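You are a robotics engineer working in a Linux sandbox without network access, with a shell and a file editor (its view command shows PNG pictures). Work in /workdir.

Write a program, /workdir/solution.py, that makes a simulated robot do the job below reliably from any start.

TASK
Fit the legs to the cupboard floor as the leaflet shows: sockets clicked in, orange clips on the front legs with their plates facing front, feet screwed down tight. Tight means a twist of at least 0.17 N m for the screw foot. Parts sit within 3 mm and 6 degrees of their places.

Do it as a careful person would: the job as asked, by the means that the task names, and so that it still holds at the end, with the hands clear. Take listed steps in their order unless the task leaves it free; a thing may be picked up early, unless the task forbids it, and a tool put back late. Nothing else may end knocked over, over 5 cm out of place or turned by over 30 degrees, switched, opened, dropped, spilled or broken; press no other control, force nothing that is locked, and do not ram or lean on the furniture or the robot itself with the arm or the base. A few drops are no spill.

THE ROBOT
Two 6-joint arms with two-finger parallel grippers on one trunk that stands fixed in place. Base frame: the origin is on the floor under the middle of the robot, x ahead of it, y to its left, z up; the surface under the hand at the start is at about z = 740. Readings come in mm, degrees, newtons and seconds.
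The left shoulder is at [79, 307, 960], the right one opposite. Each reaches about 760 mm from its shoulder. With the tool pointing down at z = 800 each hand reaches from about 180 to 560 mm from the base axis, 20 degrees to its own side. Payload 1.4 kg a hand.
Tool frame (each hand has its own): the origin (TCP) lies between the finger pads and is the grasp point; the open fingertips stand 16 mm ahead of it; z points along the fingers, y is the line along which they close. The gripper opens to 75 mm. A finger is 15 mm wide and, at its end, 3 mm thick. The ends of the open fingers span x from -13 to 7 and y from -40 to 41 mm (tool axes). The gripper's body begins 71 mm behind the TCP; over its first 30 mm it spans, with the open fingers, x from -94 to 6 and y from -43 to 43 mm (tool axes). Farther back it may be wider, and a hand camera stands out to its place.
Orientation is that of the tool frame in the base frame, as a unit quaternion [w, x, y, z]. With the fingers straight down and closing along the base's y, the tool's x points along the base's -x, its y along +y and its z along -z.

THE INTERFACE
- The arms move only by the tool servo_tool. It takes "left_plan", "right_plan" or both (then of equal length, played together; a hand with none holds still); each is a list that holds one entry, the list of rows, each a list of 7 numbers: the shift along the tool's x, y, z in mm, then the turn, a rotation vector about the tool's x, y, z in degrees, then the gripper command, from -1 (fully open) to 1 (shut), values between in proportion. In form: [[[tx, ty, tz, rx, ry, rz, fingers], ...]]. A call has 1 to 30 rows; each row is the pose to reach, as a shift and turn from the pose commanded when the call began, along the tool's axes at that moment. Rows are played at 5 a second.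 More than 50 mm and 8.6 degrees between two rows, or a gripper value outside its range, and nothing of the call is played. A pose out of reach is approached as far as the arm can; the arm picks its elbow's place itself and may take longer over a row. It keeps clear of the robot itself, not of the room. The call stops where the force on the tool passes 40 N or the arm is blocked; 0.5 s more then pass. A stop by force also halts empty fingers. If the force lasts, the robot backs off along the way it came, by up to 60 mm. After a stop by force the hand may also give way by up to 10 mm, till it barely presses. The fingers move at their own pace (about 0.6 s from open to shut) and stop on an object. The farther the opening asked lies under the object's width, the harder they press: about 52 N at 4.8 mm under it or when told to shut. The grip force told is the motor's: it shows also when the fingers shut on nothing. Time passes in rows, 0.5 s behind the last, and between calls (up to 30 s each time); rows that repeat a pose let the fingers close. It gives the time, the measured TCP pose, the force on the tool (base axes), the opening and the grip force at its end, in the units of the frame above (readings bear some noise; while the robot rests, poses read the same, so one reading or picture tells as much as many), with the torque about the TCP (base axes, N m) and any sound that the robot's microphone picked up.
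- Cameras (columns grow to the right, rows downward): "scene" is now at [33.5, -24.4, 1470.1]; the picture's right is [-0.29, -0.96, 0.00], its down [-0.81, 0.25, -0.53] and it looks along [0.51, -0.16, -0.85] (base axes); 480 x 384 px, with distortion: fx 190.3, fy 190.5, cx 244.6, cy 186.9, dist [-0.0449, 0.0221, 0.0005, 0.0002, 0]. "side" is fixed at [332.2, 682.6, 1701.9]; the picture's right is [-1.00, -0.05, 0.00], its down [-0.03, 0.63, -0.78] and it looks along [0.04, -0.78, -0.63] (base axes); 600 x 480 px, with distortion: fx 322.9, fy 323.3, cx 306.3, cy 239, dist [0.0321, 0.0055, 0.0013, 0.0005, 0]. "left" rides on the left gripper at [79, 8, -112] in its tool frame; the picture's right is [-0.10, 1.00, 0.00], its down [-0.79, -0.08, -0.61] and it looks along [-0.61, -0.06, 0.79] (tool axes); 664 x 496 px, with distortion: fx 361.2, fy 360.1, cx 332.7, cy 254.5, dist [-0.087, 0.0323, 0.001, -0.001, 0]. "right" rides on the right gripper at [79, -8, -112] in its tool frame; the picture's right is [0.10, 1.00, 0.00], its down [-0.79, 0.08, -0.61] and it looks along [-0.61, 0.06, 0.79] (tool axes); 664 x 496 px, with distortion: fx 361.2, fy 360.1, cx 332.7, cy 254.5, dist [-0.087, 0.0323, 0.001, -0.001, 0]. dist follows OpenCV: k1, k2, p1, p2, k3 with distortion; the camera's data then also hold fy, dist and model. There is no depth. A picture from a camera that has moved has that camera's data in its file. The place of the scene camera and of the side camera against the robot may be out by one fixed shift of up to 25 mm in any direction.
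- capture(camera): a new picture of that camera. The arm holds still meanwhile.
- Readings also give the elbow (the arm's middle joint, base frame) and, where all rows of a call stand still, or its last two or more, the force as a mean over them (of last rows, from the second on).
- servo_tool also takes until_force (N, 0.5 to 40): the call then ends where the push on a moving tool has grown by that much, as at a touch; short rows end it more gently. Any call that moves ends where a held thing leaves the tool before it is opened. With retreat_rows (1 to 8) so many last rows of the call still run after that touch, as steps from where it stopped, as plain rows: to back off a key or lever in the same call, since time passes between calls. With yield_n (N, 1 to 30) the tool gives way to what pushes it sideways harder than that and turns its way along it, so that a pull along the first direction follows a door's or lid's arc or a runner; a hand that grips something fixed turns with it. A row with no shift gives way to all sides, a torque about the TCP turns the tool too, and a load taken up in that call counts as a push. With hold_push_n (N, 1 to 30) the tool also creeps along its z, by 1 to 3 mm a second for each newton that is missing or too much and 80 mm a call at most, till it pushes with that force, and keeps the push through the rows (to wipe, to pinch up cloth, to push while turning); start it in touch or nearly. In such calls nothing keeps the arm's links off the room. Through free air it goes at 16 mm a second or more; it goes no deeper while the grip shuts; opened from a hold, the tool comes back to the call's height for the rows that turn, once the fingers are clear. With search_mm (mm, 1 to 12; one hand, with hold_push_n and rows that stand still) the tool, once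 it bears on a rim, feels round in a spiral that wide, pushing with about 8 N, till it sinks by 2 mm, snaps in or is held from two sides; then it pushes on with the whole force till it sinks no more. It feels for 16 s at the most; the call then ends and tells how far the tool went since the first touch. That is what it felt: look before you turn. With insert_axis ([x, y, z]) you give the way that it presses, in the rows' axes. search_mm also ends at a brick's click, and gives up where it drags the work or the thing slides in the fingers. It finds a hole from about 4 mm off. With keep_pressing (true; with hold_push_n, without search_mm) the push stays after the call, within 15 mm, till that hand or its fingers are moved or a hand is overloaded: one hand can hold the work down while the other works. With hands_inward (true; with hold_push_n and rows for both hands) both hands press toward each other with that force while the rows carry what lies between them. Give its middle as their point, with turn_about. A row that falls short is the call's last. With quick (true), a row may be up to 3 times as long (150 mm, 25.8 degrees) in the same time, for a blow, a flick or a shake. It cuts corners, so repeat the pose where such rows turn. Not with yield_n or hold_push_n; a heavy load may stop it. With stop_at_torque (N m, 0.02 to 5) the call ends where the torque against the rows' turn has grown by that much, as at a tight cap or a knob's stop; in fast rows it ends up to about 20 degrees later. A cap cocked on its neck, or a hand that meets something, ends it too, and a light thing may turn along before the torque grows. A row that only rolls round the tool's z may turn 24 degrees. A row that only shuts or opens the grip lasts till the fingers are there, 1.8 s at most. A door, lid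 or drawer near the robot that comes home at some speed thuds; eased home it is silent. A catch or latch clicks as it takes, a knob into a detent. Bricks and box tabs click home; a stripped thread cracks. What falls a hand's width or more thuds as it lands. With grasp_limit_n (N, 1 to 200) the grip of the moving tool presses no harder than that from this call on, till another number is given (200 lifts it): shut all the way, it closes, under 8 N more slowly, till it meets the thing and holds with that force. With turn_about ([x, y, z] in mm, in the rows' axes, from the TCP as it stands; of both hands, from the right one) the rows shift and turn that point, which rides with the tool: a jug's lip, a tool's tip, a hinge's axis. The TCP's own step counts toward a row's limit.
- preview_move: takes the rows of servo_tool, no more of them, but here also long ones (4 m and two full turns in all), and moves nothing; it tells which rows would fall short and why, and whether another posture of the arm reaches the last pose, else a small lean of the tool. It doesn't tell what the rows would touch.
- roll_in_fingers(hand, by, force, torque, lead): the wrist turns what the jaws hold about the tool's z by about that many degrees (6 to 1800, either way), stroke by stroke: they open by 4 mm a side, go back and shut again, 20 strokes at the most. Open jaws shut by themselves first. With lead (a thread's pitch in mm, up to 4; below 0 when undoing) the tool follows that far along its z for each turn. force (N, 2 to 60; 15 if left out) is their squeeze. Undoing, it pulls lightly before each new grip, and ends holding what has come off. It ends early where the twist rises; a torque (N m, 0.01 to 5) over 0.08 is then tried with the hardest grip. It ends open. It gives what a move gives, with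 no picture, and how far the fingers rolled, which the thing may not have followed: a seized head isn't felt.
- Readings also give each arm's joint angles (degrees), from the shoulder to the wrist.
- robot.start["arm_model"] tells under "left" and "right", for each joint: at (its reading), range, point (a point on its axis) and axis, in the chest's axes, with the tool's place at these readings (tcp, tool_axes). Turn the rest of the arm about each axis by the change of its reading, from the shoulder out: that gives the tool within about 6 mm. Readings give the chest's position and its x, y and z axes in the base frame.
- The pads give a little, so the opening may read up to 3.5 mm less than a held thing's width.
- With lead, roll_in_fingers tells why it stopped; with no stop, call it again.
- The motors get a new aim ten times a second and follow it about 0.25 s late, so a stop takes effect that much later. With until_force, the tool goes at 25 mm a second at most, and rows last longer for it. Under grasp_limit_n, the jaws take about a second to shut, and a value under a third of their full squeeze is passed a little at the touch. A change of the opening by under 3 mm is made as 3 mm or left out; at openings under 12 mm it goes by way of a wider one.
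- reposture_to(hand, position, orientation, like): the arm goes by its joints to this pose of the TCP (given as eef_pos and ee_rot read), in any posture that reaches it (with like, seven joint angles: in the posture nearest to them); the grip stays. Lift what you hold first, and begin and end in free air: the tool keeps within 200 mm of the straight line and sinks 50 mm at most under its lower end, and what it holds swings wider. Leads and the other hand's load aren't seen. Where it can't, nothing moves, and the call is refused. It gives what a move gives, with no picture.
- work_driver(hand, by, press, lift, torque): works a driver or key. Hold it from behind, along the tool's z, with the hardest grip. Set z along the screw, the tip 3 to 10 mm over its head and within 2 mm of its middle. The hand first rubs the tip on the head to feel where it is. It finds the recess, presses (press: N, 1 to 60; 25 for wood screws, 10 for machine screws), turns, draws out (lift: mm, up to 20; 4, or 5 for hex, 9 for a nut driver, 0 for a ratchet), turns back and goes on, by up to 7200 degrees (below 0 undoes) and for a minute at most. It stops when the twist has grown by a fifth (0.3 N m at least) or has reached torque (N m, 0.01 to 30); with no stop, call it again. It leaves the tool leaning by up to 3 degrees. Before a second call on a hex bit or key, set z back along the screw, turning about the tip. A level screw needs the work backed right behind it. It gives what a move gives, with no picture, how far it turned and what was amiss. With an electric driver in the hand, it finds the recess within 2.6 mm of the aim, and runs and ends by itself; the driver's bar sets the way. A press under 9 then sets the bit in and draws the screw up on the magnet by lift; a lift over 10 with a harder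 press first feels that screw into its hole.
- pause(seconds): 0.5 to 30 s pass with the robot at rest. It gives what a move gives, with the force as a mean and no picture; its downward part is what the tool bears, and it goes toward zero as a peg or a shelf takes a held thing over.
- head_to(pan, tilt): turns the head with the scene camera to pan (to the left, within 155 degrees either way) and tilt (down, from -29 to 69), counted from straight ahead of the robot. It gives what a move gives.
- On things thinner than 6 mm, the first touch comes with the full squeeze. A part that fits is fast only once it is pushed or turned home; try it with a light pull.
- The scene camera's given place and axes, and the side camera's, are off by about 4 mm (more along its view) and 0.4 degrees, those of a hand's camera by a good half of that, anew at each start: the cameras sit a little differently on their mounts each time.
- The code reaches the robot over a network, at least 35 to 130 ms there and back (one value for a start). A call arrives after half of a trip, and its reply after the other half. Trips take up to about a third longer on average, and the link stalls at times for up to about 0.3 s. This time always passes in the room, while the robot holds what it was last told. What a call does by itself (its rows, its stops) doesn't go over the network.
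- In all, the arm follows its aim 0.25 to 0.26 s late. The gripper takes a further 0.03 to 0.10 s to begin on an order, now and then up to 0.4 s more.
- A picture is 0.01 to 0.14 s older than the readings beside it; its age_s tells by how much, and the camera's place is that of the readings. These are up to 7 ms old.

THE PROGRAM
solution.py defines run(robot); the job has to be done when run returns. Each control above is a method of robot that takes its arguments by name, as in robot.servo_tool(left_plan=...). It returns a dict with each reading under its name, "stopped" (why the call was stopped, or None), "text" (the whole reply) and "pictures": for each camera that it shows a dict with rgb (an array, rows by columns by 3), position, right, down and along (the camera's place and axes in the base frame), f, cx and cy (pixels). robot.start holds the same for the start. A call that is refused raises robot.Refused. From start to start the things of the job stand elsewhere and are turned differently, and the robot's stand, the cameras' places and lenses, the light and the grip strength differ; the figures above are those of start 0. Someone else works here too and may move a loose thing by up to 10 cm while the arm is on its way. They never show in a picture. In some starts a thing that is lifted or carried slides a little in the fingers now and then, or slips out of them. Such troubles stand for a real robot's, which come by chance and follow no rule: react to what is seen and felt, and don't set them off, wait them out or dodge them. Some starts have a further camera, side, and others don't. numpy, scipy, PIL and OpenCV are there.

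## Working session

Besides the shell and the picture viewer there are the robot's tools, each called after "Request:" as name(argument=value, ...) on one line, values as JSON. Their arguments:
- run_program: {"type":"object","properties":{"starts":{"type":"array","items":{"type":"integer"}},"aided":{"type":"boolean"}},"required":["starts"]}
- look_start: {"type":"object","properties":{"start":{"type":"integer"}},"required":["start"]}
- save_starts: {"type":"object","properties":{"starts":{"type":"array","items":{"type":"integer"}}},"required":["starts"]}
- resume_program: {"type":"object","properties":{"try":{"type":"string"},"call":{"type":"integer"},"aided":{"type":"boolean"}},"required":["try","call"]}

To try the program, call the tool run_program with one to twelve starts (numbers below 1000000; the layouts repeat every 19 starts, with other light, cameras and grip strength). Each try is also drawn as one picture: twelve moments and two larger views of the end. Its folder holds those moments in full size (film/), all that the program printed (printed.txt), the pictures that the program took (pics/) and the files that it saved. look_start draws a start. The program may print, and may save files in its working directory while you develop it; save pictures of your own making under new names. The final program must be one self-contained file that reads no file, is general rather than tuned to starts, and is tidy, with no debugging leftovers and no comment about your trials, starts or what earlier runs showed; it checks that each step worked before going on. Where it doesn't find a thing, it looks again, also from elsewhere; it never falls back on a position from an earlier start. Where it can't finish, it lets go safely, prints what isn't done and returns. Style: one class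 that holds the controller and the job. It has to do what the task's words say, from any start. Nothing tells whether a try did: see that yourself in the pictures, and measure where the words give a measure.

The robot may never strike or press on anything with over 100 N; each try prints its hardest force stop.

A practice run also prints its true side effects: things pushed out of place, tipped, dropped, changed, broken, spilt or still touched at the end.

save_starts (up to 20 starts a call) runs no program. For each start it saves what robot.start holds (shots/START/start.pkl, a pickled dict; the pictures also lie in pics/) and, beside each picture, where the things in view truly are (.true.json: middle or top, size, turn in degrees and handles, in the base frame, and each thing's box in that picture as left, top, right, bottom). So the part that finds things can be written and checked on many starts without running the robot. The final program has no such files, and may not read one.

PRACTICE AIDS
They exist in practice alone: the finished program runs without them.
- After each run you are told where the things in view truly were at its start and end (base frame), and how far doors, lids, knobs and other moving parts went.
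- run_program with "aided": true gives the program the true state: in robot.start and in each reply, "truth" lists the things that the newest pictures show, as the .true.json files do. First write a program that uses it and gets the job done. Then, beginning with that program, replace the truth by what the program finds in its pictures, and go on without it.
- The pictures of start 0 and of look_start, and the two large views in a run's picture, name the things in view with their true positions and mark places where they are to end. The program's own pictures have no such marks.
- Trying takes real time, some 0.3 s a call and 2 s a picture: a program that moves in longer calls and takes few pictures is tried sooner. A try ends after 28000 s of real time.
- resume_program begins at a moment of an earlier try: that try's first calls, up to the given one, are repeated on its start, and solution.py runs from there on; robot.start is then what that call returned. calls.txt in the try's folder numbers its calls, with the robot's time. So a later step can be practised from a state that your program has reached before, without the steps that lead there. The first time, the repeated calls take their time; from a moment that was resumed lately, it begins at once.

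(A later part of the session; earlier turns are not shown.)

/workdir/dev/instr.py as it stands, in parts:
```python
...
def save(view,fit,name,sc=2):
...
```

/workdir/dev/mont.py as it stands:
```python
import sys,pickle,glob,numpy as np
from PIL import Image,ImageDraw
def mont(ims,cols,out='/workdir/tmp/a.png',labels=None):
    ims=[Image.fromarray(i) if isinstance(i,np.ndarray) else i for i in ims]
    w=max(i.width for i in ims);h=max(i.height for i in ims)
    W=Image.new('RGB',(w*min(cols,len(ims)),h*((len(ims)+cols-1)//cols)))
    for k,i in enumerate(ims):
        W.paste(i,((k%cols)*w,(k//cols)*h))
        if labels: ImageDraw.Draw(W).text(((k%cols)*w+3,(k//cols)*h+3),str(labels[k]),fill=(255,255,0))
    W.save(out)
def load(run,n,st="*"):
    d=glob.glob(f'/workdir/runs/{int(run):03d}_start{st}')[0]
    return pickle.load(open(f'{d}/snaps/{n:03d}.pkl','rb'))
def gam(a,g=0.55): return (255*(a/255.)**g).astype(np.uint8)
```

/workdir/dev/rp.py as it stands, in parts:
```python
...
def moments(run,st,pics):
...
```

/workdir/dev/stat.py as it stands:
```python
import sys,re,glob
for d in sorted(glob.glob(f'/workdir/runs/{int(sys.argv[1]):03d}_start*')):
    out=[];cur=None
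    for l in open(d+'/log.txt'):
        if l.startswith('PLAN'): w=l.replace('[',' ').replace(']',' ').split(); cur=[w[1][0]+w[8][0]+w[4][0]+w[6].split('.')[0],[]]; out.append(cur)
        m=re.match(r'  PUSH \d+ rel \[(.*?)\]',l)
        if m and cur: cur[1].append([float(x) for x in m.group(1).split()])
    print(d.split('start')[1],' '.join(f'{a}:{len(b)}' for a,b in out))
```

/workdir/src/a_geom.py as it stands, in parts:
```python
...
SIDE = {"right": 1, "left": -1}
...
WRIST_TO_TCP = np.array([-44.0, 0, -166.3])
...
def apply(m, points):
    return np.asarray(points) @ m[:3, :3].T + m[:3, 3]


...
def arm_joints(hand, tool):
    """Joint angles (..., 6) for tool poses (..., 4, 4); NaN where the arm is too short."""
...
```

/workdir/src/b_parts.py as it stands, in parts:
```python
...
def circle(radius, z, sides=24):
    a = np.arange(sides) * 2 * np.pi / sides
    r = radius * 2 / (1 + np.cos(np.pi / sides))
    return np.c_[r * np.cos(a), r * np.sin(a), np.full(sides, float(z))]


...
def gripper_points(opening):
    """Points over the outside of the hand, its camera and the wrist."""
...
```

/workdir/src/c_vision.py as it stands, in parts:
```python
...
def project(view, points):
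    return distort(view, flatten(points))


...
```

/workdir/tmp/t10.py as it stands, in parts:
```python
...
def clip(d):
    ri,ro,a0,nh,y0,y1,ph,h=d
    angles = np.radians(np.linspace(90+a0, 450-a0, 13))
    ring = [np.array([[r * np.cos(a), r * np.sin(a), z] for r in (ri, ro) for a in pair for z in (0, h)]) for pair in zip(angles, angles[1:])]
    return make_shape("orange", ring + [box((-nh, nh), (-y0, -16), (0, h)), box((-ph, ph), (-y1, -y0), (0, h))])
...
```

```bash
cd /workdir && cat > tmp/t19.py <<'EOF'
exec(open('/workdir/dev/off.py').read())
T,Y,O,ID=pickle.load(open('tmp/prev.pkl','rb')); D=pickle.load(open('/workdir/runs/017_start13/prev.pkl','rb'))
H=np.array([D[i][0] for i in ID])
def to_box(local, low, high):
    gaps = np.maximum(low - local, local - high); return np.linalg.norm(np.maximum(gaps, 0), axis=-1) + np.minimum(gaps.max(-1), 0)
J=np.zeros((len(T),6))
for h in SIDE: J[H==h]=arm_joints(h,T[H==h])
G=np.zeros(len(T));W=np.zeros((len(T),3));Q=np.zeros((len(T),3))
for op in np.unique(O.round(-1)):
    s=O.round(-1)==op; P=gripper_points(op); P=P[(P[:,0]<8)|(P[:,2]<-140)]; w=P@T[s][:,:3,:3].transpose(0,2,1)+T[s][:,None,:3,3]
    g=to_box(w,np.array([-200,-470,812]),np.array([164,470,884])); G[s]=g.min(1); W[s]=w[np.arange(len(w)),g.argmin(1)]; Q[s]=P[g.argmin(1)]
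k=np.flatnonzero(Y); print(len(k),len(np.unique(ID)))
for i in k[np.argsort(-G[k])][::3]:
    cam=apply(T[i],[80,0,-112]); wr=apply(T[i],WRIST_TO_TCP*[1,1,1]*np.array([1,1,1])) 
    print(round(G[i]),H[i][0],'tcp',T[i][:3,3].round(),'h,p',np.round(D[ID[i]][3:5]),'J',J[i].round(),'cam',cam.round(),'W',W[i].round(),'Q',Q[i].round())
print(D[ID[k[0]]][6])
EOF
python3 tmp/t19.py
```

```text
242 520
77 l tcp [244. 364. 922.] h,p [11. 26.] J [-21. -33. 142.  45.  86.  -9.] cam [125. 341. 987.] W [231. 394. 923.] Q [ 6. 33. -4.]
64 r tcp [274. -57. 760.] h,p [ 2. 11.] J [ 47.  30. 121.  22.  98.  45.] cam [175. -60. 855.] W [208. -59. 931.] Q [  34.    0. -180.]
59 l tcp [289. -75. 802.] h,p [-20.  30.] J [ 63.  34. 104.  19. 110.  38.] cam [171. -32. 859.] W [177. -34. 941.] Q [  34.    0. -180.]
55 l tcp [284. 431. 802.] h,p [23. 29.] J [-32.  -1. 154.  -2.  85.  -8.] cam [169. 383. 860.] W [219. 453. 882.] Q [  6.  45. -95.]
50 r tcp [251. -87. 760.] h,p [17.  9.] J [ 46.  25. 129.  18.  94.  29.] cam [ 159. -114.  858.] W [214. -19. 826.] Q [  6.  75. -68.]
48 l tcp [271. -28. 816.] h,p [ 4. 32.] J [ 64.  28. 110.  29. 120.  65.] cam [143. -38. 868.] W [211.  12. 893.] Q [  6.  45. -95.]
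47 r tcp [ 252. -105.  774.] h,p [-2. 15.] J [ 46.  17. 137.  16. 101.  46.] cam [ 145. -102.  861.] W [ 199. -104.  915.] Q [  13.    0. -150.]
42 r tcp [261. -75. 788.] h,p [18. 24.] J [ 51.  14. 138.   8. 103.  31.] cam [ 149. -111.  858.] W [206. -45. 873.] Q [  6.  45. -95.]
37 r tcp [ 233. -198.  767.] h,p [ 4. 12.] J [ 29.   8. 153.   9.  95.  25.] cam [ 132. -206.  860.] W [ 189. -202.  911.] Q [  13.    0. -150.]
35 r tcp [ 274. -273.  774.] h,p [-45.  21.] J [ 11.   5. 153.  10. 107.  55.] cam [ 193. -191.  850.] W [ 199. -304.  835.] Q [  6. -75. -68.]
33 r tcp [ 276. -166.  816.] h,p [-34.  35.] J [ 45.   5. 142.  26. 124.  77.] cam [169. -93. 863.] W [ 197. -203.  869.] Q [  6. -75. -68.]
32 l tcp [253. -69. 809.] h,p [-2. 32.] J [ 69.  33. 103.  30. 119.  63.] cam [126. -64. 862.] W [ 196. -112.  887.] Q [  6. -45. -95.]
30 l tcp [226. 199. 760.] h,p [14.  8.] J [ 27.  11. 151.  12.  95.  41.] cam [135. 177. 860.] W [194. 268. 827.] Q [  6.  75. -68.]
29 l tcp [179. 230. 929.] h,p [87. -3.] J [  8. -34. 141.  73.  87.  95.] cam [ 176.  156. 1045.] W [140. 237. 913.] Q [-6. 40. 16.]
26 r tcp [ 256. -277.  795.] h,p [40. 26.] J [  1. -10. 161.   8.  74. -37.] cam [ 163. -355.  862.] W [ 190. -254.  854.] Q [  6.  60. -68.]
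24 r tcp [ 227. -120.  767.] h,p [-17.  10.] J [ 44.  16. 140.  18.  99.  61.] cam [133. -92. 863.] W [ 188. -187.  833.] Q [  6. -75. -68.]
22 r tcp [ 239. -169.  802.] h,p [ 4. 28.] J [ 43.  -7. 158.   7. 107.  35.] cam [ 116. -177.  863.] W [ 186. -127.  883.] Q [  6.  45. -95.]
19 r tcp [211. 120. 767.] h,p [-4. 11.] J [ 69.  50.  82.  45. 101.  73.] cam [110. 127. 861.] W [183.  77. 859.] Q [  6. -45. -95.]
16 r tcp [237. 108. 795.] h,p [14. 26.] J [ 70.  40.  95.  30. 112.  53.] cam [119.  79. 860.] W [180. 140. 878.] Q [  6.  45. -95.]
14 r tcp [ 201. -367.  894.] h,p [-39.   4.] J [-28. -17. 138.  55.  91.  11.] cam [ 133. -312. 1000.] W [ 178. -386.  887.] Q [  6. -30.   6.]
14 r tcp [ 179. -245.  915.] h,p [-50.  17.] J [ 28. -34. 142.  68. 107.  77.] cam [ 109. -162.  998.] W [ 148. -270.  898.] Q [  6. -40.  16.]
10 r tcp [ 186. -284.  901.] h,p [ 6. -6.] J [  7. -13. 136.  64.  90.   1.] cam [ 119. -291. 1021.] W [ 174. -242.  886.] Q [ 6. 43. 16.]
8 r tcp [224. -43. 795.] h,p [ 6. 26.] J [ 63.  15. 134.  16. 112.  54.] cam [103. -56. 860.] W [172.  -3. 878.] Q [  6.  45. -95.]
7 l tcp [233.  57. 788.] h,p [39. 23.] J [ 59.  22. 124.  37. 112.  99.] cam [143. -17. 861.] W [171.  83. 849.] Q [  6.  60. -68.]
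6 l tcp [218.  13. 760.] h,p [-36.   8.] J [ 60.  32. 118.  23.  93.  24.] cam [140.  68. 859.] W [170. -27. 826.] Q [  6. -60. -68.]
1 l tcp [190. 404. 894.] h,p [60. 14.] J [-39. -25. 143.  49.  95.  21.] cam [138. 313. 983.] W [165. 416. 877.] Q [ 6. 28. 16.]
0 l tcp [199. 410. 795.] h,p [ 5. 18.] J [-40.  -9. 159.  15.  80. -34.] cam [ 89. 401. 878.] W [161. 452. 884.] Q [  6.  45. -95.]
-1 l tcp [234. -52. 774.] h,p [48. 15.] J [ 64.  41.  97.  48. 104. 113.] cam [ 163. -131.  861.] W [163. -19. 838.] Q [  6.  75. -68.]
-4 l tcp [191. 352. 795.] h,p [-11.   9.] J [-18. -11. 160.  23.  86. -29.] cam [ 97. 371. 894.] W [160. 282. 862.] Q [  6. -75. -68.]
-4 l tcp [184.  91. 802.] h,p [ 2. 14.] J [ 59.   7. 140.  25. 102.  60.] cam [ 79.  88. 891.] W [160. 165. 867.] Q [  6.  75. -68.]
-6 r tcp [186. -85. 866.] h,p [-26. -10.] J [ 44.   7. 127.  50.  80.  70.] cam [133. -59. 990.] W [ 158. -119.  851.] Q [  6. -43.  16.]
-6 r tcp [226. -62. 795.] h,p [52. 26.] J [ 55.   9. 144.   2.  92.   3.] cam [ 151. -157.  861.] W [158. -53. 854.] Q [  6.  60. -68.]
-7 r tcp [185. -41. 851.] h,p [19.  8.] J [ 62.  12. 121.  41.  96.  42.] cam [ 95. -72. 951.] W [157.   8. 875.] Q [  6.  56. -25.]
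-7 r tcp [ 184. -119.  866.] h,p [27. -2.] J [ 50.   6. 126.  50.  89.  23.] cam [ 117. -154.  981.] W [157. -80. 870.] Q [ 6. 48. -4.]
-8 r tcp [198.  23. 816.] h,p [-24.  16.] J [ 67.  27. 109.  45. 106.  92.] cam [101.  67. 903.] W [156. -24. 863.] Q [  6. -60. -50.]
-9 l tcp [182. 357. 851.] h,p [-15.  13.] J [-24. -29. 155.  44.  82. -38.] cam [ 82. 384. 942.] W [155. 306. 874.] Q [  6. -56. -25.]
-9 l tcp [194. 204. 873.] h,p [-50.  -5.] J [ 40.  -3. 134.  54.  91. -11.] cam [150. 258. 991.] W [155. 181. 867.] Q [  6. -45.   6.]
-9 r tcp [185. -89. 873.] h,p [-58. -25.] J [ 33.  -2. 141.  41.  65.  90.] cam [ 171.  -67. 1008.] W [155. -93. 861.] Q [  6. -28.  16.]
-10 l tcp [207. -24. 816.] h,p [31. 23.] J [ 70.  29. 105.  50. 113. 102.] cam [107. -85. 887.] W [154.  14. 860.] Q [  6.  60. -50.]
-10 r tcp [ 192. -146.  830.] h,p [18. 21.] J [ 53. -14. 153.  24. 102.  33.] cam [  82. -182.  906.] W [ 154. -104.  870.] Q [  6.  52. -45.]
-10 r tcp [ 185. -239.  873.] h,p [-72.  24.] J [ 37. -22. 147.  64. 113. 111.] cam [ 148. -126.  942.] W [ 151. -242.  874.] Q [  6. -33.  -4.]
-10 l tcp [ 210. -118.  816.] h,p [-35.  25.] J [ 73.  35.  97.  27. 105.  35.] cam [112. -49. 884.] W [ 154. -152.  859.] Q [  6. -60. -50.]
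-11 r tcp [ 170. -169.  873.] h,p [-28.  28.] J [ 63. -19. 145.  54. 118.  91.] cam [  62. -112.  934.] W [ 152. -188.  873.] Q [  6. -25.  -4.]
-11 l tcp [203. 337. 809.] h,p [-40.  -4.] J [ -0.  -2. 150.  35.  93. -40.] cam [149. 383. 927.] W [153. 281. 860.] Q [  6. -75. -50.]
-11 r tcp [ 197. -273.  837.] h,p [ 70. -10.] J [ 30.  -4. 146.  46.  96. -39.] cam [ 176. -329.  962.] W [ 153. -258.  873.] Q [  6.  46. -35.]
-11 r tcp [210. -18. 823.] h,p [50.  4.] J [ 61.  25. 110.  41.  91.  11.] cam [154. -84. 930.] W [153.  19. 868.] Q [  6.  67. -45.]
-11 r tcp [181. -16. 873.] h,p [67. 25.] J [ 67.   0. 131.  24.  90.   0.] cam [ 134. -126.  939.] W [153.  -7. 865.] Q [ 6. 30.  6.]
-12 l tcp [206. 225. 802.] h,p [ 71. -18.] J [ -4.   4. 154.  30.  74.  65.] cam [192. 186. 933.] W [152. 254. 852.] Q [  6.  60. -50.]
-12 l tcp [213. 378. 830.] h,p [82. -2.] J [-38.  -3. 144.  40.  89.  43.] cam [203. 303. 945.] W [152. 381. 865.] Q [  6.  61. -35.]
-12 l tcp [183. 106. 859.] h,p [36. 24.] J [ 65.  -0. 133.  52. 114. 102.] cam [ 87.  36. 928.] W [152. 128. 869.] Q [  6.  36. -14.]
-12 r tcp [ 183. -212.  866.] h,p [57.  7.] J [ 38. -19. 146.  46.  88. -18.] cam [ 131. -290.  967.] W [ 152. -200.  869.] Q [ 6. 33. -4.]
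-13 l tcp [213. -15. 809.] h,p [45.  8.] J [ 61.  27. 111.  44.  97. 106.] cam [147. -82. 910.] W [151.  29. 858.] Q [  6.  75. -50.]
-13 r tcp [201.  33. 851.] h,p [47. 26.] J [ 69.  14. 120.  22. 100.  20.] cam [118. -55. 918.] W [149.  59. 871.] Q [  6.  56. -25.]
-13 r tcp [188.  71. 873.] h,p [52. 27.] J [ 73.  17. 111.  27.  99.  19.] cam [113. -25. 937.] W [151.  96. 864.] Q [ 6. 45.  6.]
-14 r tcp [209.  33. 809.] h,p [108.  30.] J [ 61.  21. 123.  15.  68. -43.] cam [248. -86. 866.] W [150.  19. 870.] Q [-34.  60. -50.]
-14 l tcp [203. 225. 823.] h,p [49. 15.] J [ 28. -15. 154.  37. 105.  76.] cam [133. 145. 910.] W [146. 250. 870.] Q [  6.  60. -50.]
-14 l tcp [191. 110. 873.] h,p [-56. -11.] J [ 56.  17. 114.  61.  90.  -0.] cam [159. 157. 998.] W [150.  91. 868.] Q [  6. -45.   6.]
-15 l tcp [210.  81. 816.] h,p [-108.   17.] J [ 55.   8. 136.  27.  77. -52.] cam [244. 185. 901.] W [149.  42. 869.] Q [-68. -46. -35.]
-15 l tcp [194.  92. 851.] h,p [-36.  31.] J [ 62. -15. 151.  15. 103.  23.] cam [ 91. 167. 905.] W [146.  58. 869.] Q [  6. -56. -25.]
-15 r tcp [ 171. -319.  880.] h,p [-26. -19.] J [-17.  -2. 136.  63.  87.   8.] cam [ 135. -302. 1011.] W [ 149. -339.  867.] Q [  6. -28.  16.]
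-16 r tcp [ 220. -345.  837.] h,p [-108.   -3.] J [-33. -12. 150.  42.  87.  74.] cam [ 242. -274.  954.] W [ 140. -393.  868.] Q [-68. -61. -35.]
-16 r tcp [216. -43. 802.] h,p [103.  14.] J [ 59.  18. 127.  25.  81. -43.] cam [ 239. -145.  892.] W [145.   3. 868.] Q [-74.  60. -50.]
-16 r tcp [ 185. -403.  866.] h,p [40. 24.] J [-50. -21. 147.  54.  66. -90.] cam [  94. -480.  934.] W [ 148. -372.  867.] Q [ 6. 48. -4.]
-16 r tcp [ 222. -167.  823.] h,p [-67.  22.] J [ 45.   2. 140.  46. 110. 113.] cam [177. -60. 898.] W [ 143. -174.  868.] Q [  6. -75. -50.]
-17 r tcp [ 229. -353.  788.] h,p [-109.   15.] J [-17.  -2. 154.  28. 105.  92.] cam [ 264. -252.  876.] W [ 147. -406.  861.] Q [-94. -60. -50.]
-17 l tcp [214. 120. 823.] h,p [-47.  23.] J [ 50.  -7. 150.  13.  91.   3.] cam [133. 206. 895.] W [142.  87. 867.] Q [  6. -75. -50.]
-17 r tcp [ 191. -208.  873.] h,p [101.  18.] J [ 32. -25. 148.  51.  73. -68.] cam [ 212. -317.  954.] W [ 147. -206.  859.] Q [-6. 43. 16.]
-18 r tcp [ 185. -225.  866.] h,p [-50.  -2.] J [ 13. -19. 148.  53.  88.  64.] cam [ 136. -166.  980.] W [ 146. -248.  860.] Q [  6. -45.   6.]
-18 l tcp [215. -98. 816.] h,p [-62.   4.] J [68. 48. 74. 54. 90.  6.] cam [175. -21. 923.] W [ 144. -124.  866.] Q [  6. -75. -50.]
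-18 r tcp [ 194. -405.  866.] h,p [-89. -25.] J [-58.  13. 128.  61.  77.  29.] cam [ 194. -379. 1001.] W [ 143. -452.  861.] Q [-44. -51. -14.]
-19 r tcp [173.  50. 873.] h,p [38. 14.] J [ 72.  22. 102.  44.  98.  33.] cam [ 91. -13. 962.] W [145.  83. 856.] Q [ 6. 43. 16.]
-19 r tcp [ 205. -336.  823.] h,p [-90.  30.] J [  3. -17. 157.  42. 120.  94.] cam [ 205. -211.  881.] W [ 145. -306.  864.] Q [  6. -60. -50.]
-20 r tcp [ 228. -378.  809.] h,p [95. -4.] J [  -8.   -8.  156.   32.   93. -104.] cam [ 235. -451.  926.] W [ 144. -289.  853.] Q [-94.  75. -50.]
-20 r tcp [179. 115. 873.] h,p [-46.  -1.] J [ 68.  34.  85.  60.  89. 114.] cam [124. 171. 986.] W [144.  89. 857.] Q [  6. -43.  16.]
-21 r tcp [214. -65. 844.] h,p [ 98. -13.] J [ 66.  27. 106.  58.  97. -31.] cam [ 221. -117.  972.] W [143.   1. 863.] Q [-68.  61. -35.]
-22 r tcp [172.  42. 866.] h,p [68. -5.] J [71. 38. 81. 66. 90.  4.] cam [145. -22. 984.] W [142.  47. 860.] Q [ 6. 30.  6.]
-23 l tcp [181.  72. 873.] h,p [-69.  20.] J [ 62.  -6. 136.  31.  88.  -7.] cam [141. 178. 951.] W [141.  57. 855.] Q [  6. -43.  16.]
-24 r tcp [ 217. -436.  837.] h,p [ 93. -16.] J [ -17.  -14.  157.   32.  105. -111.] cam [ 220. -482.  967.] W [ 137. -336.  860.] Q [-94.  75. -50.]
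-27 r tcp [ 180. -346.  866.] h,p [ 63. -11.] J [  7. -18. 149.  55.  99. -55.] cam [ 154. -398.  990.] W [ 137. -335.  851.] Q [ 6. 43. 16.]
-28 l tcp [173.  75. 873.] h,p [-108.   -6.] J [ 72.  13. 117.  55.  94. -36.] cam [194. 139. 993.] W [134.  84. 856.] Q [ -6. -40.  16.]
-28 l tcp [173. 201. 873.] h,p [ 63. -21.] J [  3. -15. 149.  54.  71.  65.] cam [ 157.  170. 1006.] W [134. 220. 856.] Q [-6. 43. 16.]
right hand would fall short: row 27, 28 (row 27: the arm would meet the robot's body; short by 9.0 mm and 0.0 degrees; no clear posture reaches the last pose from here; it does with the tool turned by [-6.0, 14.0, 0.0] degrees about the base axes)
```

```bash
cd /workdir && for s in 1 2 8; do echo "== $s"; grep -n -E "SETBACK|TRAVEL|PLAN|locate" runs/016_start$s/log.txt | tail -22 | cut -c1-190; done
```

```text
== 1
178:SETBACK a leg is not where it was # 215 p 57 288.8
186:PLAN leg [ 192.8 -140.3] right 0.0 5.0 -> 0 cost 2.7 0.4s
187:   locate p61 leg sup 0.47 n 112 [0.1 0.4 0.5] -37.7 true ([193.0, -142.0, 786.0], -55.0, 0)
188:SETBACK a leg is not where it was # 226 p 61 305.6
196:PLAN leg [ 193.1 -140.4] right 0.0 5.0 -> 0 cost 2.7 0.5s
197:   locate p65 leg sup 0.42 n 109 [0.1 0.3 0.7] -26.7 true ([193.0, -142.0, 786.0], -55.0, 0)
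198:SETBACK a leg is not where it was # 239 p 65 324.0
204:PLAN leg [ 193.  -139.8] right 0.0 5.0 -> 0 cost 2.7 0.5s
205:   locate p68 leg sup 0.46 n 111 [-0.2  0.3  0.4] 26.9 true ([193.0, -142.0, 786.0], -55.0, 0)
206:SETBACK a leg is not where it was # 247 p 68 335.1
212:PLAN leg [ 193.2 -139.6] right 0.0 5.0 -> 0 cost 2.7 0.4s
213:   locate p71 leg sup 0.47 n 115 [-0.3 -0.   0.4] -36.4 true ([193.0, -142.0, 786.0], -55.0, 0)
214:SETBACK a leg is not where it was # 255 p 71 346.1
222:PLAN leg [ 193.3 -140.4] right 0.0 5.0 -> 0 cost 2.7 0.5s
223:   locate p75 leg sup 0.44 n 111 [0.1 0.3 0.2] -26.5 true ([193.0, -142.0, 786.0], -55.0, 0)
224:SETBACK a leg is not where it was # 268 p 75 364.5
230:PLAN leg [ 193.5 -139.6] right 0.0 5.0 -> 0 cost 2.7 0.5s
231:   locate p78 leg sup 0.46 n 120 [-0.5 -0.2  0.2] 5.7 true ([193.0, -142.0, 786.0], -55.0, 0)
232:SETBACK a leg is not where it was # 277 p 78 376.5
240:PLAN leg [ 193.3 -140.3] right 0.0 5.0 -> 0 cost 2.7 0.5s
241:   locate p82 leg sup 0.46 n 115 [-0.5  0.8  0.4] 5.0 true ([193.0, -142.0, 786.0], -55.0, 0)
242:SETBACK a leg is not where it was # 290 p 82 395.1
== 2
205:TRAVEL FAILED right [ 201.2 -320.7  866. ] [ 222.1 -316.9  897.5] # 262
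206:SETBACK the way to a leg is blocked # 262 p 73 351.0
208:PLAN leg [ 201.2 -320.7] right 22.5 -10.0 -> 1 cost 8.4 0.2s
209:   locate p74 leg sup 0.84 n 100 [-0.  -4.1  0.4] -0.9 true ([204.0, -326.0, 786.0], -94.0, 0)
227:PLAN clip [ 423.5 -396.2] right -45.0 10.0 -> 0 cost 1.8 0.7s
228:   locate p80 clip sup 0.96 n 217 [ 0.7 -6.7 -0.1] -0.6 true ([419.0, -399.0, 748.0], -140.0, 0)
244:PLAN clip [ 247.5 -404. ] right 22.5 -15.0 -> 1 cost 7.5 0.3s
245:   locate p85 clip sup 0.92 n 209 [-0.2 -4.1 -0.3] -0.7 true ([241.0, -412.0, 748.0], -72.0, 0)
261:PLAN foot [436.7 276.9] left 0.0 20.0 -> 0 cost 1.1 1.2s
262:   locate p90 foot sup 0.99 n 115 [-4.1  2.2  1.5] 0.0 true ([436.0, 277.0, 756.0], 55.0, 0)
357:PLAN foot [607.2 155.9] left -15.0 30.0 -> 2 cost 1.8 1.0s
358:   locate p107 foot sup 1.00 n 115 [-5.3  2.8  0.5] 0.0 true ([606.0, 156.0, 756.0], 102.0, 0)
453:PLAN foot [332.8 215.7] right 90.0 30.0 -> 3 cost 2.6 0.6s
454:   locate p124 foot sup 0.90 n 107 [-3.5  0.8  0.2] 0.0 true ([333.0, 216.0, 756.0], -79.0, 0)
552:SETBACK no hand can take a foot to its corner # 657 p 140 970.1
554:SETBACK no hand can take a foot to its corner # 658 p 140 973.1
556:SETBACK no hand can take a foot to its corner # 658 p 140 973.1
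558:SETBACK no hand can take a foot to its corner # 658 p 140 973.1
560:SETBACK no hand can take a foot to its corner # 658 p 140 973.1
562:SETBACK no hand can take a foot to its corner # 658 p 140 973.1
564:SETBACK no hand can take a foot to its corner # 658 p 140 973.1
566:SETBACK no hand can take a foot to its corner # 658 p 140 973.1
== 8
584:PLAN foot [177.4 313.8] left 7.5 -15.0 -> 0 cost 14.6 0.3s
587:TRAVEL FAILED left [179.4 314.1 805.7] [180.8 314.1 809.7] # 657
588:SETBACK the way to a foot is blocked # 657 p 132 947.4
591:PLAN foot [177.4 313.8] left -7.5 -20.0 -> 0 cost 19.5 0.3s
592:   locate p133 foot sup 0.50 n 111 [-0.3 -0.6  0.4] 0.0 true ([178.0, 315.0, 756.0], -78.0, 0)
593:SETBACK a foot is not where it was # 660 p 133 949.3
604:TRAVEL FAILED left [171.6 221.1 968.9] [138.6 372.8 970.2] # 671
607:PLAN foot [177.6 313.7] left -7.5 -20.0 -> 0 cost 9.3 0.3s
609:   locate p136 foot sup 0.53 n 111 [-0.6 -0.7  0.5] -0.0 true ([178.0, 315.0, 756.0], -78.0, 0)
610:SETBACK a foot is not where it was # 676 p 136 968.0
621:TRAVEL FAILED left [171.9 221.  968.9] [137.8 372.9 970.5] # 687
624:PLAN foot [177.3 313.6] left -7.5 -20.0 -> 0 cost 9.3 0.3s
626:   locate p139 foot sup 0.55 n 110 [-0.3 -0.2  0.4] -0.0 true ([178.0, 315.0, 756.0], -78.0, 0)
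627:SETBACK a foot is not where it was # 692 p 139 986.7
637:TRAVEL FAILED left [171.6 221.  968.9] [137.9 373.4 971.1] # 703
640:PLAN foot [177.4 313.7] left -7.5 -20.0 -> 0 cost 9.3 0.3s
642:   locate p142 foot sup 0.58 n 110 [-0.7 -0.1  0.9] -0.0 true ([178.0, 315.0, 756.0], -78.0, 0)
643:SETBACK a foot is not where it was # 708 p 142 1005.1
654:TRAVEL FAILED left [171.6 221.  968.9] [137.6 372.8 970.9] # 719
679:PLAN foot [177.7 314.2] left -7.5 -20.0 -> 0 cost 9.3 0.3s
682:TRAVEL FAILED left [180.4 313.8 805.5] [184.  315.1 816. ] # 775
683:SETBACK the way to a foot is blocked # 775 p 160 1099.2
```

```bash
cd /workdir && cat > tmp/t20.py <<'EOF'
exec(open('/workdir/dev/rp.py').read())
ims=[]
for st,n in ((1,61),(8,133),(2,74)):
    (f,v),=moments(16,st,[n])
    a=np.clip((v.rgb/np.percentile(v.rgb,99))**0.6*235,0,255).astype(np.uint8).copy()
    for (x,z),c in (((164,884),(255,0,0)),((164,812),(0,255,0)),((152,850),(0,0,255))):
        P=np.array([[x,y,z] for y in np.arange(-470,471,5.)]); q=apply(v.from_world,P); q=q[(q[:,2]>5)&(np.abs(q[:,:2]).max(1)<1.2*q[:,2])]
        for p in project(v,q): cv2.circle(a,tuple(np.rint(p).astype(int)),2,c,-1)
    ims.append(a[::-1,::-1]); print(v.camera[:3,3])
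Image.fromarray(np.hstack(ims)).save('tmp/a.png')
EOF
time python3 tmp/t20.py
```

```text
[ 102.8 -142.5  971.3]
[145.9 325.3 940.5]
[ 151.  -351.4  991.4]
real	1m40.549s
user	1m37.176s
sys	0m1.119s
```

View /workdir/tmp/a.png

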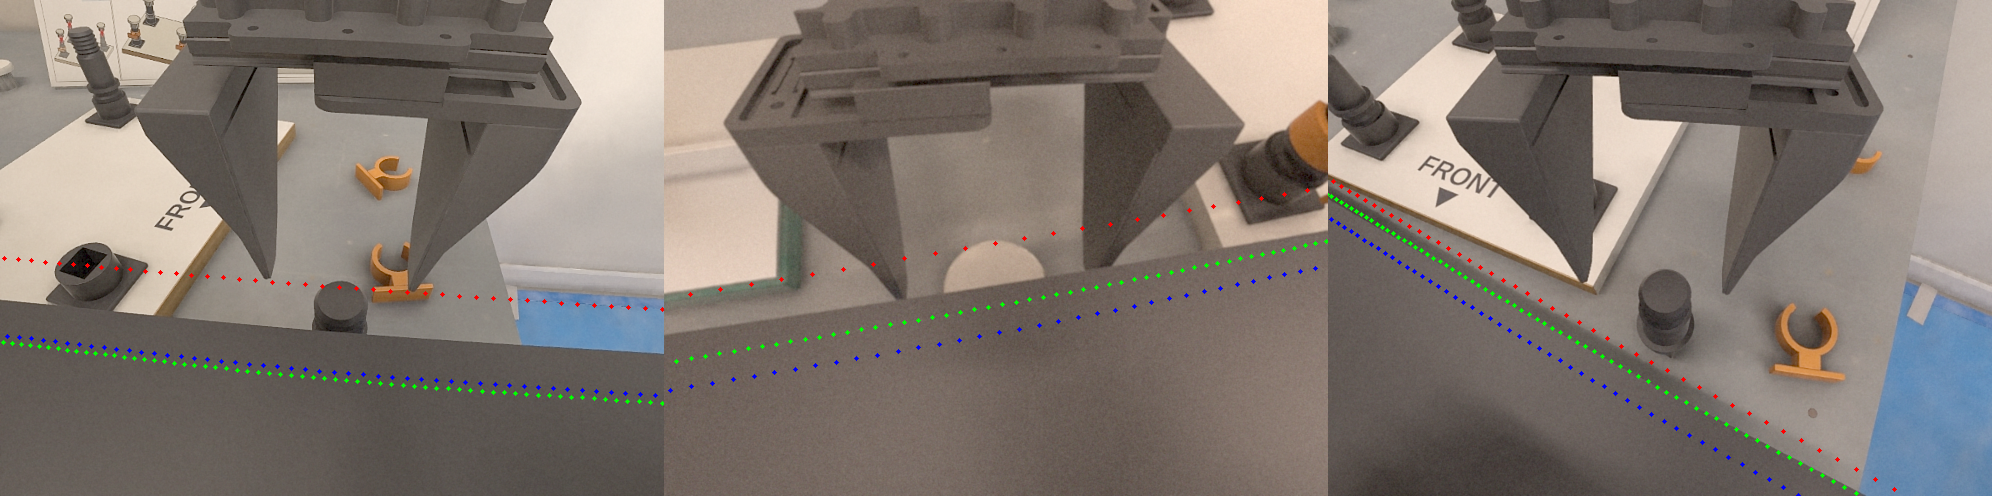

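```bash
cd /workdir && cat > tmp/t21.py <<'EOF'
exec(open('/workdir/dev/off.py').read())
T,Y,O,ID=pickle.load(open('tmp/prev.pkl','rb')); D=pickle.load(open('/workdir/runs/017_start13/prev.pkl','rb'))
def to_box(local, low, high):
    gaps = np.maximum(low - local, local - high); return np.linalg.norm(np.maximum(gaps, 0), axis=-1) + np.minimum(gaps.max(-1), 0)
def gap(X,Z,R,top):
    G=np.zeros(len(T))
    for op in np.unique(O.round(-1)):
        s=O.round(-1)==op; P=gripper_points(op); w=P@T[s][:,:3,:3].transpose(0,2,1)+T[s][:,None,:3,3]
        g=to_box(w,np.array([-200,-470,812]),np.array([X,470,Z])).min(1)
        a=np.hypot(w[...,0]-60,np.abs(w[...,1])-300)-R; o=w[...,2]-top
        c=(np.hypot(np.maximum(a,0),np.maximum(o,0))+np.minimum(np.maximum(a,o),0)).min(1)
        G[s]=np.minimum(g,c)
    return G
for X,Z,R,top in ((166,858,0,0),(166,858,55,1000),(166,858,65,1000),(166,858,75,1000),(166,858,75,960),(166,858,85,1000),(166,858,65,1040),(168,862,75,1000)):
    G=gap(X,Z,R,top); print(X,Z,R,top,'refused gap',np.percentile(G[Y],[5,50,90,95,98,100]),'allowed but gap<0',(G[~Y]<0).mean().round(3))
G=gap(166,858,65,1000); k=np.flatnonzero(Y)
for i in k[np.argsort(-G[k])][:22]:
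    h=D[ID[i]][0]; print(round(G[i]),h[0],T[i][:3,3].round(),np.round(D[ID[i]][3:5]),arm_joints(h,T[i]).round(),'cam',apply(T[i],[80,0,-112]).round(),round(O[i]))
EOF
python3 tmp/t21.py; grep -n -E "PLAN foot" runs/016_start11/log.txt; awk '/PLAN foot/{n++} n==2' runs/016_start11/log.txt | grep -E "PUSH|held|SETB|PLAN" | head -0; python3 dev/stat.py 16
```

```text
166 858 0 0 refused gap [-14.1  -5.5  -1.1  29.3  54.   87.7] allowed but gap<0 0.048
166 858 55 1000 refused gap [-14.3  -6.   -1.6  -0.3   5.1  32.2] allowed but gap<0 0.053
166 858 65 1000 refused gap [-14.8  -6.3  -1.9  -1.3   5.1  32.2] allowed but gap<0 0.064
166 858 75 1000 refused gap [-17.6  -6.9  -1.9  -1.4   2.5  26.2] allowed but gap<0 0.078
166 858 75 960 refused gap [-14.8  -6.3  -1.6   0.1  18.7  32.9] allowed but gap<0 0.065
166 858 85 1000 refused gap [-26.   -7.4  -2.   -1.5   1.8  16.2] allowed but gap<0 0.107
166 858 65 1040 refused gap [-17.3  -6.8  -2.   -1.5  -1.1   1.9] allowed but gap<0 0.071
168 862 75 1000 refused gap [-19.5  -9.7  -4.8  -3.5   1.8  26.2] allowed but gap<0 0.101
32 l [172. 337. 950.] [26. 11.] [-19. -37. 135.  70.  91.   7.] cam [  81.  293. 1044.] 50
13 r [ 186. -284.  901.] [ 6. -6.] [  7. -13. 136.  64.  90.   1.] cam [ 119. -291. 1021.] 75
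11 r [ 178. -348.  901.] [-26.  -5.] [-23. -14. 137.  63.  90.   3.] cam [ 116. -317. 1020.] 75
10 r [ 172. -344.  908.] [-1.  1.] [-16. -25. 140.  63.  90. -15.] cam [  89. -342. 1018.] 50
8 l [170. 290. 894.] [-29.  -9.] [ 14. -14. 140.  64.  92. -14.] cam [ 117.  319. 1017.] 75
5 r [ 171. -319.  880.] [-26. -19.] [-17.  -2. 136.  63.  87.   8.] cam [ 135. -302. 1011.] 50
2 l [202. 437. 823.] [17. 28.] [-50. -20. 160.  16.  75. -30.] cam [ 85. 401. 884.] 75
1 l [199. 410. 795.] [ 5. 18.] [-40.  -9. 159.  15.  80. -34.] cam [ 89. 401. 878.] 50
0 r [ 274. -273.  774.] [-45.  21.] [ 11.   5. 153.  10. 107.  55.] cam [ 193. -191.  850.] 75
0 r [ 202. -182.  823.] [-13.  31.] [ 53. -17. 158.  26. 118.  63.] cam [  79. -154.  878.] 75
-1 l [179.  47. 873.] [-23.  -2.] [ 59.  16. 112.  54.  89.  36.] cam [110.  77. 988.] 50
-1 l [174. 406. 859.] [-9. 17.] [-45. -26. 152.  44.  76. -53.] cam [ 66. 424. 942.] 50
-1 r [198.  23. 816.] [-24.  16.] [ 67.  27. 109.  45. 106.  92.] cam [101.  67. 903.] 50
-1 l [193.  93. 859.] [35. 30.] [ 68.   5. 129.  54. 119. 104.] cam [ 90.  21. 916.] 75
-1 l [177. 193. 873.] [-106.    1.] [ 54. -15. 143.  52.  89. -52.] cam [200. 271. 984.] 75
-1 r [ 192. -146.  830.] [18. 21.] [ 53. -14. 153.  24. 102.  33.] cam [  82. -182.  906.] 50
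-2 r [179. 115. 873.] [-46.  -1.] [ 68.  34.  85.  60.  89. 114.] cam [124. 171. 986.] 75
-2 l [204. 418. 802.] [-15.  24.] [-46. -10. 158.  20.  70. -59.] cam [ 90. 448. 873.] 50
-2 l [171. 150. 873.] [-11.   1.] [ 46.  -7. 136.  50.  91.  35.] cam [ 90. 166. 983.] 75
-2 l [178. -82. 873.] [-54.   1.] [71. 40. 75. 64. 90. 17.] cam [129. -15. 983.] 50
-2 l [180. 393. 844.] [-15.   5.] [-30. -16. 149.  43.  87. -45.] cam [ 94. 417. 950.] 50
-2 l [198. 278. 873.] [77.  2.] [ -6. -25. 148.  56.  92.  72.] cam [179. 195. 981.] 75
282:PLAN foot [616.1 375.7] left 7.5 30.0 -> 3 cost 2.0 0.7s
408:PLAN foot [536.4 360.4] left 7.5 25.0 -> 0 cost 1.4 0.8s
505:PLAN foot [337.6 298.9] left 0.0 20.0 -> 2 cost 1.6 0.4s
603:PLAN foot [677.9 254.4] left -7.5 40.0 -> 1 cost 4.6 0.1s
679:PLAN foot [241.1  -3.6] right 127.5 50.0 -> 1 cost 11.9 0.3s
1 s3l20:1 s1l20:3 s2l10:1 s0l-15:1 l2r25:1 l1r20:1 l3l20:1 l0r5:0 l0r5:0 l0r5:0 l0r5:0 l0r5:0 l0r5:0 l0r5:0 l0r5:0
11 s3l25:2 s2l20:1 s1r30:1 s1r30:1 s0l20:1 l1r30:1 l0r20:1 l2r20:1 l3l25:1 c0r15:1 c1r40:1 f3l30:5 f0l25:1 f2l20:1 f1l40:16 f1r50:1
13 s2l20:1 s1l25:4 s3r25:1 s0l-5:1 l3r20:1 l2r30:1 l1r5:1 l0r5:1 c0r20:1 c1r0:1 f2l25:0 f2l25:1 f1l30:3 f0l10:1 f3r30:1
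16 s2l25:1 s0l20:0 s0l20:1 s3r30:1 s1l30:3 l1r20:1 l3r25:1 l2l30:3 l0r30:1 c1r15:0 c1r15:1 c0r35:1 f2l30:1 f1l20:1 f0l15:2 f3l45:4
2 s1l25:2 s2l20:1 s3r20:1 s0l-15:1 l2r20:1 l0r20:1 l3r15:1 l1r5:0 l1r0:0 l1r-10:1 c0r10:1 c1r-15:1 f0l20:1 f2l30:1 f3r30:2
8 s1l-10:1 s2l20:0 s0l-10:5 s3l20:1 s2l-15:1 l0r15:2 l2l20:2 l3r25:1 l1r5:0 l1r0:1 c0r10:1 c1r5:1 f2l20:1 f1l20:1 f3l25:1 f0l-20:0 f0l-20:0 f0l-15:0 f0l-20:0 f0l-20:0 f0l-20:0 f0l-20:0 f0l-20:0
```

```bash
cd /workdir && sed -n 603,700p runs/016_start11/log.txt | grep -v -E "^  #|settle" | cut -c1-170
```

```text
PLAN foot [677.9 254.4] left -7.5 40.0 -> 1 cost 4.6 0.1s
   locate p145 foot sup 0.96 n 105 [10.1 18.2  3.3] -0.0 true ([672.0, 277.0, 756.0], -58.0, 0)
   locate p146 foot sup 0.99 n 116 [-3.1  0.   0.2] 0.0 true ([672.0, 277.0, 756.0], -58.0, 0)
   held p147 True sup 0.56/3 n 77 [ 0.4  0.  -1.7  0.1 -0.1 -0.1 -0.9]
PICKED left foot w 48.6 # 687 952.6
   held p148 True sup 0.74/3 n 78 [ 0.3 -0.1 -0.3  0.2  0.3 -0.2 -1.1]
   measure p148 l sup 0.90 n 87 surprise 1.3 [ 1.7 -0.   0.6 -0.1 -0.1  0.2]
   held p149 True sup 0.81/3 n 78 [ 0.   0.   0.   0.   0.1 -0.   0. ]
   measure p149 l sup 0.89 n 101 surprise 3.5 [-1.7 -1.  -1.   0.1  0.1 -0.3]
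  PUSH 8 rel [ 0.6 -0.4 24.6] yaw -0.1 tilt 0.2 snap # 698
  PUSH 8 rel [ 4.9 -3.6 26. ] yaw -0.1 tilt 2.0 snap # 705
  PUSH 8 rel [-1.   0.2 25.3] yaw 0.2 tilt 0.1 snap # 709
   held p150 True sup 0.88/1 n 78 [-0.1  0.1  0.3 -0.1  0.1  0.1 -0.2]
   measure p150 l sup 0.94 n 98 surprise 2.3 [ 1.1  0.8 -0.4  0.1 -0.   0.1]
  PUSH 8 rel [ 0.7 -3.4 25.5] yaw 0.1 tilt 0.5 snap # 717
  PUSH 8 rel [ 1.4  1.7 25.3] yaw -0.2 tilt 0.4 snap # 721
  PUSH 8 rel [ 2.2 -2.  24.6] yaw -0.0 tilt 0.1 snap # 725
   held p151 True sup 0.90/1 n 78 [-0.1  0.   0.2 -0.1  0.1  0.1  0.1]
   measure p151 l sup 0.94 n 99 surprise 0.7 [ 0.4 -0.4  0.1 -0.  -0.  -0. ]
  PUSH 8 rel [ 2.9 -2.8 24.9] yaw 0.1 tilt 2.0 snap # 734
  PUSH 8 rel [-0.3 -3.7 25.7] yaw -0.1 tilt 0.2 snap # 738
  PUSH 8 rel [ 2.9 -0.  25.5] yaw -0.2 tilt 0.1 snap # 742
   held p152 True sup 0.88/1 n 78 [-0.1  0.   0.2 -0.  -0.   0.  -0. ]
   measure p152 l sup 0.92 n 101 surprise 1.1 [ 0.6 -0.3  0.3 -0.  -0.1 -0.1]
  PUSH 8 rel [ 1.3  2.1 24.3] yaw 0.2 tilt 0.5 snap # 749
  PUSH 8 rel [-3.7  1.4 21. ] yaw 0.0 tilt 0.5 snap # 755
  PUSH 8 rel [ 1.3 -2.2 24.8] yaw 0.1 tilt 0.1 snap # 762
   held p153 True sup 0.91/1 n 78 [-0.   0.   0.  -0.   0.   0.   0.1]
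   measure p153 l sup 0.94 n 108 surprise 1.3 [ 0.2  0.8 -0.4  0.1  0.   0. ]
  PUSH 8 rel [ 3.5  2.3 24.3] yaw -0.3 tilt 0.3 snap # 773
  PUSH 8 rel [ 2.8 -0.6 25.2] yaw 0.1 tilt 1.5 snap # 781
  PUSH 8 rel [-1.8 -2.  25.1] yaw -0.2 tilt 0.2 snap # 785
SETBACK the foot would not go in # 786 p 153 1034.8
   measure p154 l sup 0.99 n 405 surprise 3.0 [-4.  -2.4 -1.8  0.1  0.3 -0.4]
   held p154 True sup 0.79/3 n 77 [ 0.1  0.  -0.1 -0.   0.   0.   0. ]
  PUSH 8 rel [-119.    76.8  -92.4] yaw 0.3 tilt 1.0 snap # 791
CHECKPOINT 793 1045.8 foot [1]
PLAN foot [241.1  -3.6] right 127.5 50.0 -> 1 cost 11.9 0.3s
   locate p155 foot sup 0.81 n 108 [ 1.1 -2.8  1. ] 0.0 true ([232.0, -5.0, 756.0], -139.0, 0)
   held p156 True sup 0.85/3 n 73 [-0.9  0.4 -0.9  0.2 -0.  -0.3 -0.5]
PICKED right foot w 48.6 # 805 1066.4
   held p157 True sup 0.92/1 n 73 [ 0.4  0.1  0.1 -0.  -0.6  0.   0.5]
   measure p157 r sup 0.94 n 278 surprise 1.3 [ 0.2 -0.1 -0.5  0.1 -0.  -0.1]
   held p158 True sup 0.89/1 n 73 [ 0.2 -0.  -0.3  0.  -0.  -0.  -0.2]
   measure p158 r sup 0.92 n 266 surprise 4.1 [-1.3  1.6 -0.4  0.   0.1  0.3]
  PUSH 8 rel [-0.1  0.3 16.1] yaw -0.1 tilt 0.2 snap # 813
   measure p159 r sup 0.94 n 250 surprise 1.5 [-0.   0.6  0.5  0.  -0.1  0.1]
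  INSPECT p159 foot 1 True sup 0.91 n 103 [-0.4 -0.1  1.1 -0.  -0.  -0. ] z 16.8 yaw -0.0 true ([568.0, -35.0, 864.0], 116.0, 0) 8.0
STROKES (1, 'right') right 45.0 82.5 -30.0
   measure p160 r sup 0.96 n 212 surprise 1.5 [ 0.7 -0.1  1.   0.  -0.1 -0.2]
   measure p161 r sup 0.97 n 237 surprise 1.1 [ 0.3 -0.2  0.3  0.  -0.1 -0.1]
  INSPECT p161 foot 1 True sup 0.78 n 102 [ 0.3 -0.1 -1.   0.2 -0.   0. ] z 15.8 yaw -0.0 true ([568.0, -35.0, 864.0], 116.0, 0) 8.0
```

```bash
cd /workdir && python3 - <<'EOF'
import re,glob
for d in sorted(glob.glob('runs/016_start*')):
    cur=None
    for l in open(d+'/log.txt'):
        if l.startswith('PLAN'):
            w=l.replace('[',' ').replace(']',' ').split(); cur=w[1]+' '+w[4][0]+w[6]; 
            if w[1]=='foot': print(); print(d[-2:],cur,end=' ')
        m=re.match(r'  PUSH \d+ rel \[(.*?)\] yaw \S+ tilt (\S+)',l)
        if m and cur.startswith('foot'): print('('+' '.join(m.group(1).split())+' t'+m.group(2)+')',end=' ')
EOF
```

```text
11 foot l30.0 (0.4 -0.1 25.7 t0.2) (2.6 -0.5 24. t0.9) (0.8 0.9 24.7 t0.5) (1.1 -1.2 24. t0.4) (-1.1 2.2 17.3 t0.4) 
11 foot l25.0 (-0.3 0.1 15.9 t0.2) 
11 foot l20.0 (-0.4 -0.2 16.2 t0.2) 
11 foot l40.0 (0.6 -0.4 24.6 t0.2) (4.9 -3.6 26. t2.0) (-1. 0.2 25.3 t0.1) (0.7 -3.4 25.5 t0.5) (1.4 1.7 25.3 t0.4) (2.2 -2. 24.6 t0.1) (2.9 -2.8 24.9 t2.0) (-0.3 -3.7 25.7 t0.2) (2.9 -0. 25.5 t0.1) (1.3 2.1 24.3 t0.5) (-3.7 1.4 21. t0.5) (1.3 -2.2 24.8 t0.1) (3.5 2.3 24.3 t0.3) (2.8 -0.6 25.2 t1.5) (-1.8 -2. 25.1 t0.2) (-119. 76.8 -92.4 t1.0) 
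11 foot r50.0 (-0.1 0.3 16.1 t0.2) 
13 foot l25.0 
13 foot l25.0 (-0.2 -0.4 16.4 t0.1) 
13 foot l30.0 (0.6 -0.3 25.7 t0.1) (-1.6 -2.1 19.2 t0.8) (3.4 1.4 17.4 t1.7) 
13 foot l10.0 (-0.2 -0.2 16.2 t0.1) 
13 foot r30.0 (1. -0.5 16.5 t0.1) 
16 foot l30.0 (0.7 -0.3 16.6 t0.1) 
16 foot l20.0 (-0. -1.6 17.3 t0.2) 
16 foot l15.0 (0.7 0.4 23. t0.2) (-0.7 -0.5 16.5 t0.3) 
16 foot l45.0 (1.6 2.6 24.9 t0.9) (0.3 1.7 22.4 t0.4) (0.8 1.9 23.3 t0.6) (-0.9 -2.4 17.9 t0.5) 
t2 foot l20.0 (-0.5 0. 17.2 t0.1) 
t2 foot l30.0 (-0.3 -0.3 17. t0.6) 
t2 foot r30.0 (0.1 2.4 24.2 t0.7) (-0.8 -1.7 16.7 t0.5) 
t8 foot l20.0 (1.5 0. 16. t0.0) 
t8 foot l20.0 (0.3 -0.1 16.2 t0.2) 
t8 foot l25.0 (-0.8 -1.1 16.5 t0.1) 
t8 foot l-20.0 
t8 foot l-20.0 
t8 foot l-15.0 
t8 foot l-20.0 
t8 foot l-20.0 
t8 foot l-20.0 
t8 foot l-20.0 
t8 foot l-20.0 
```

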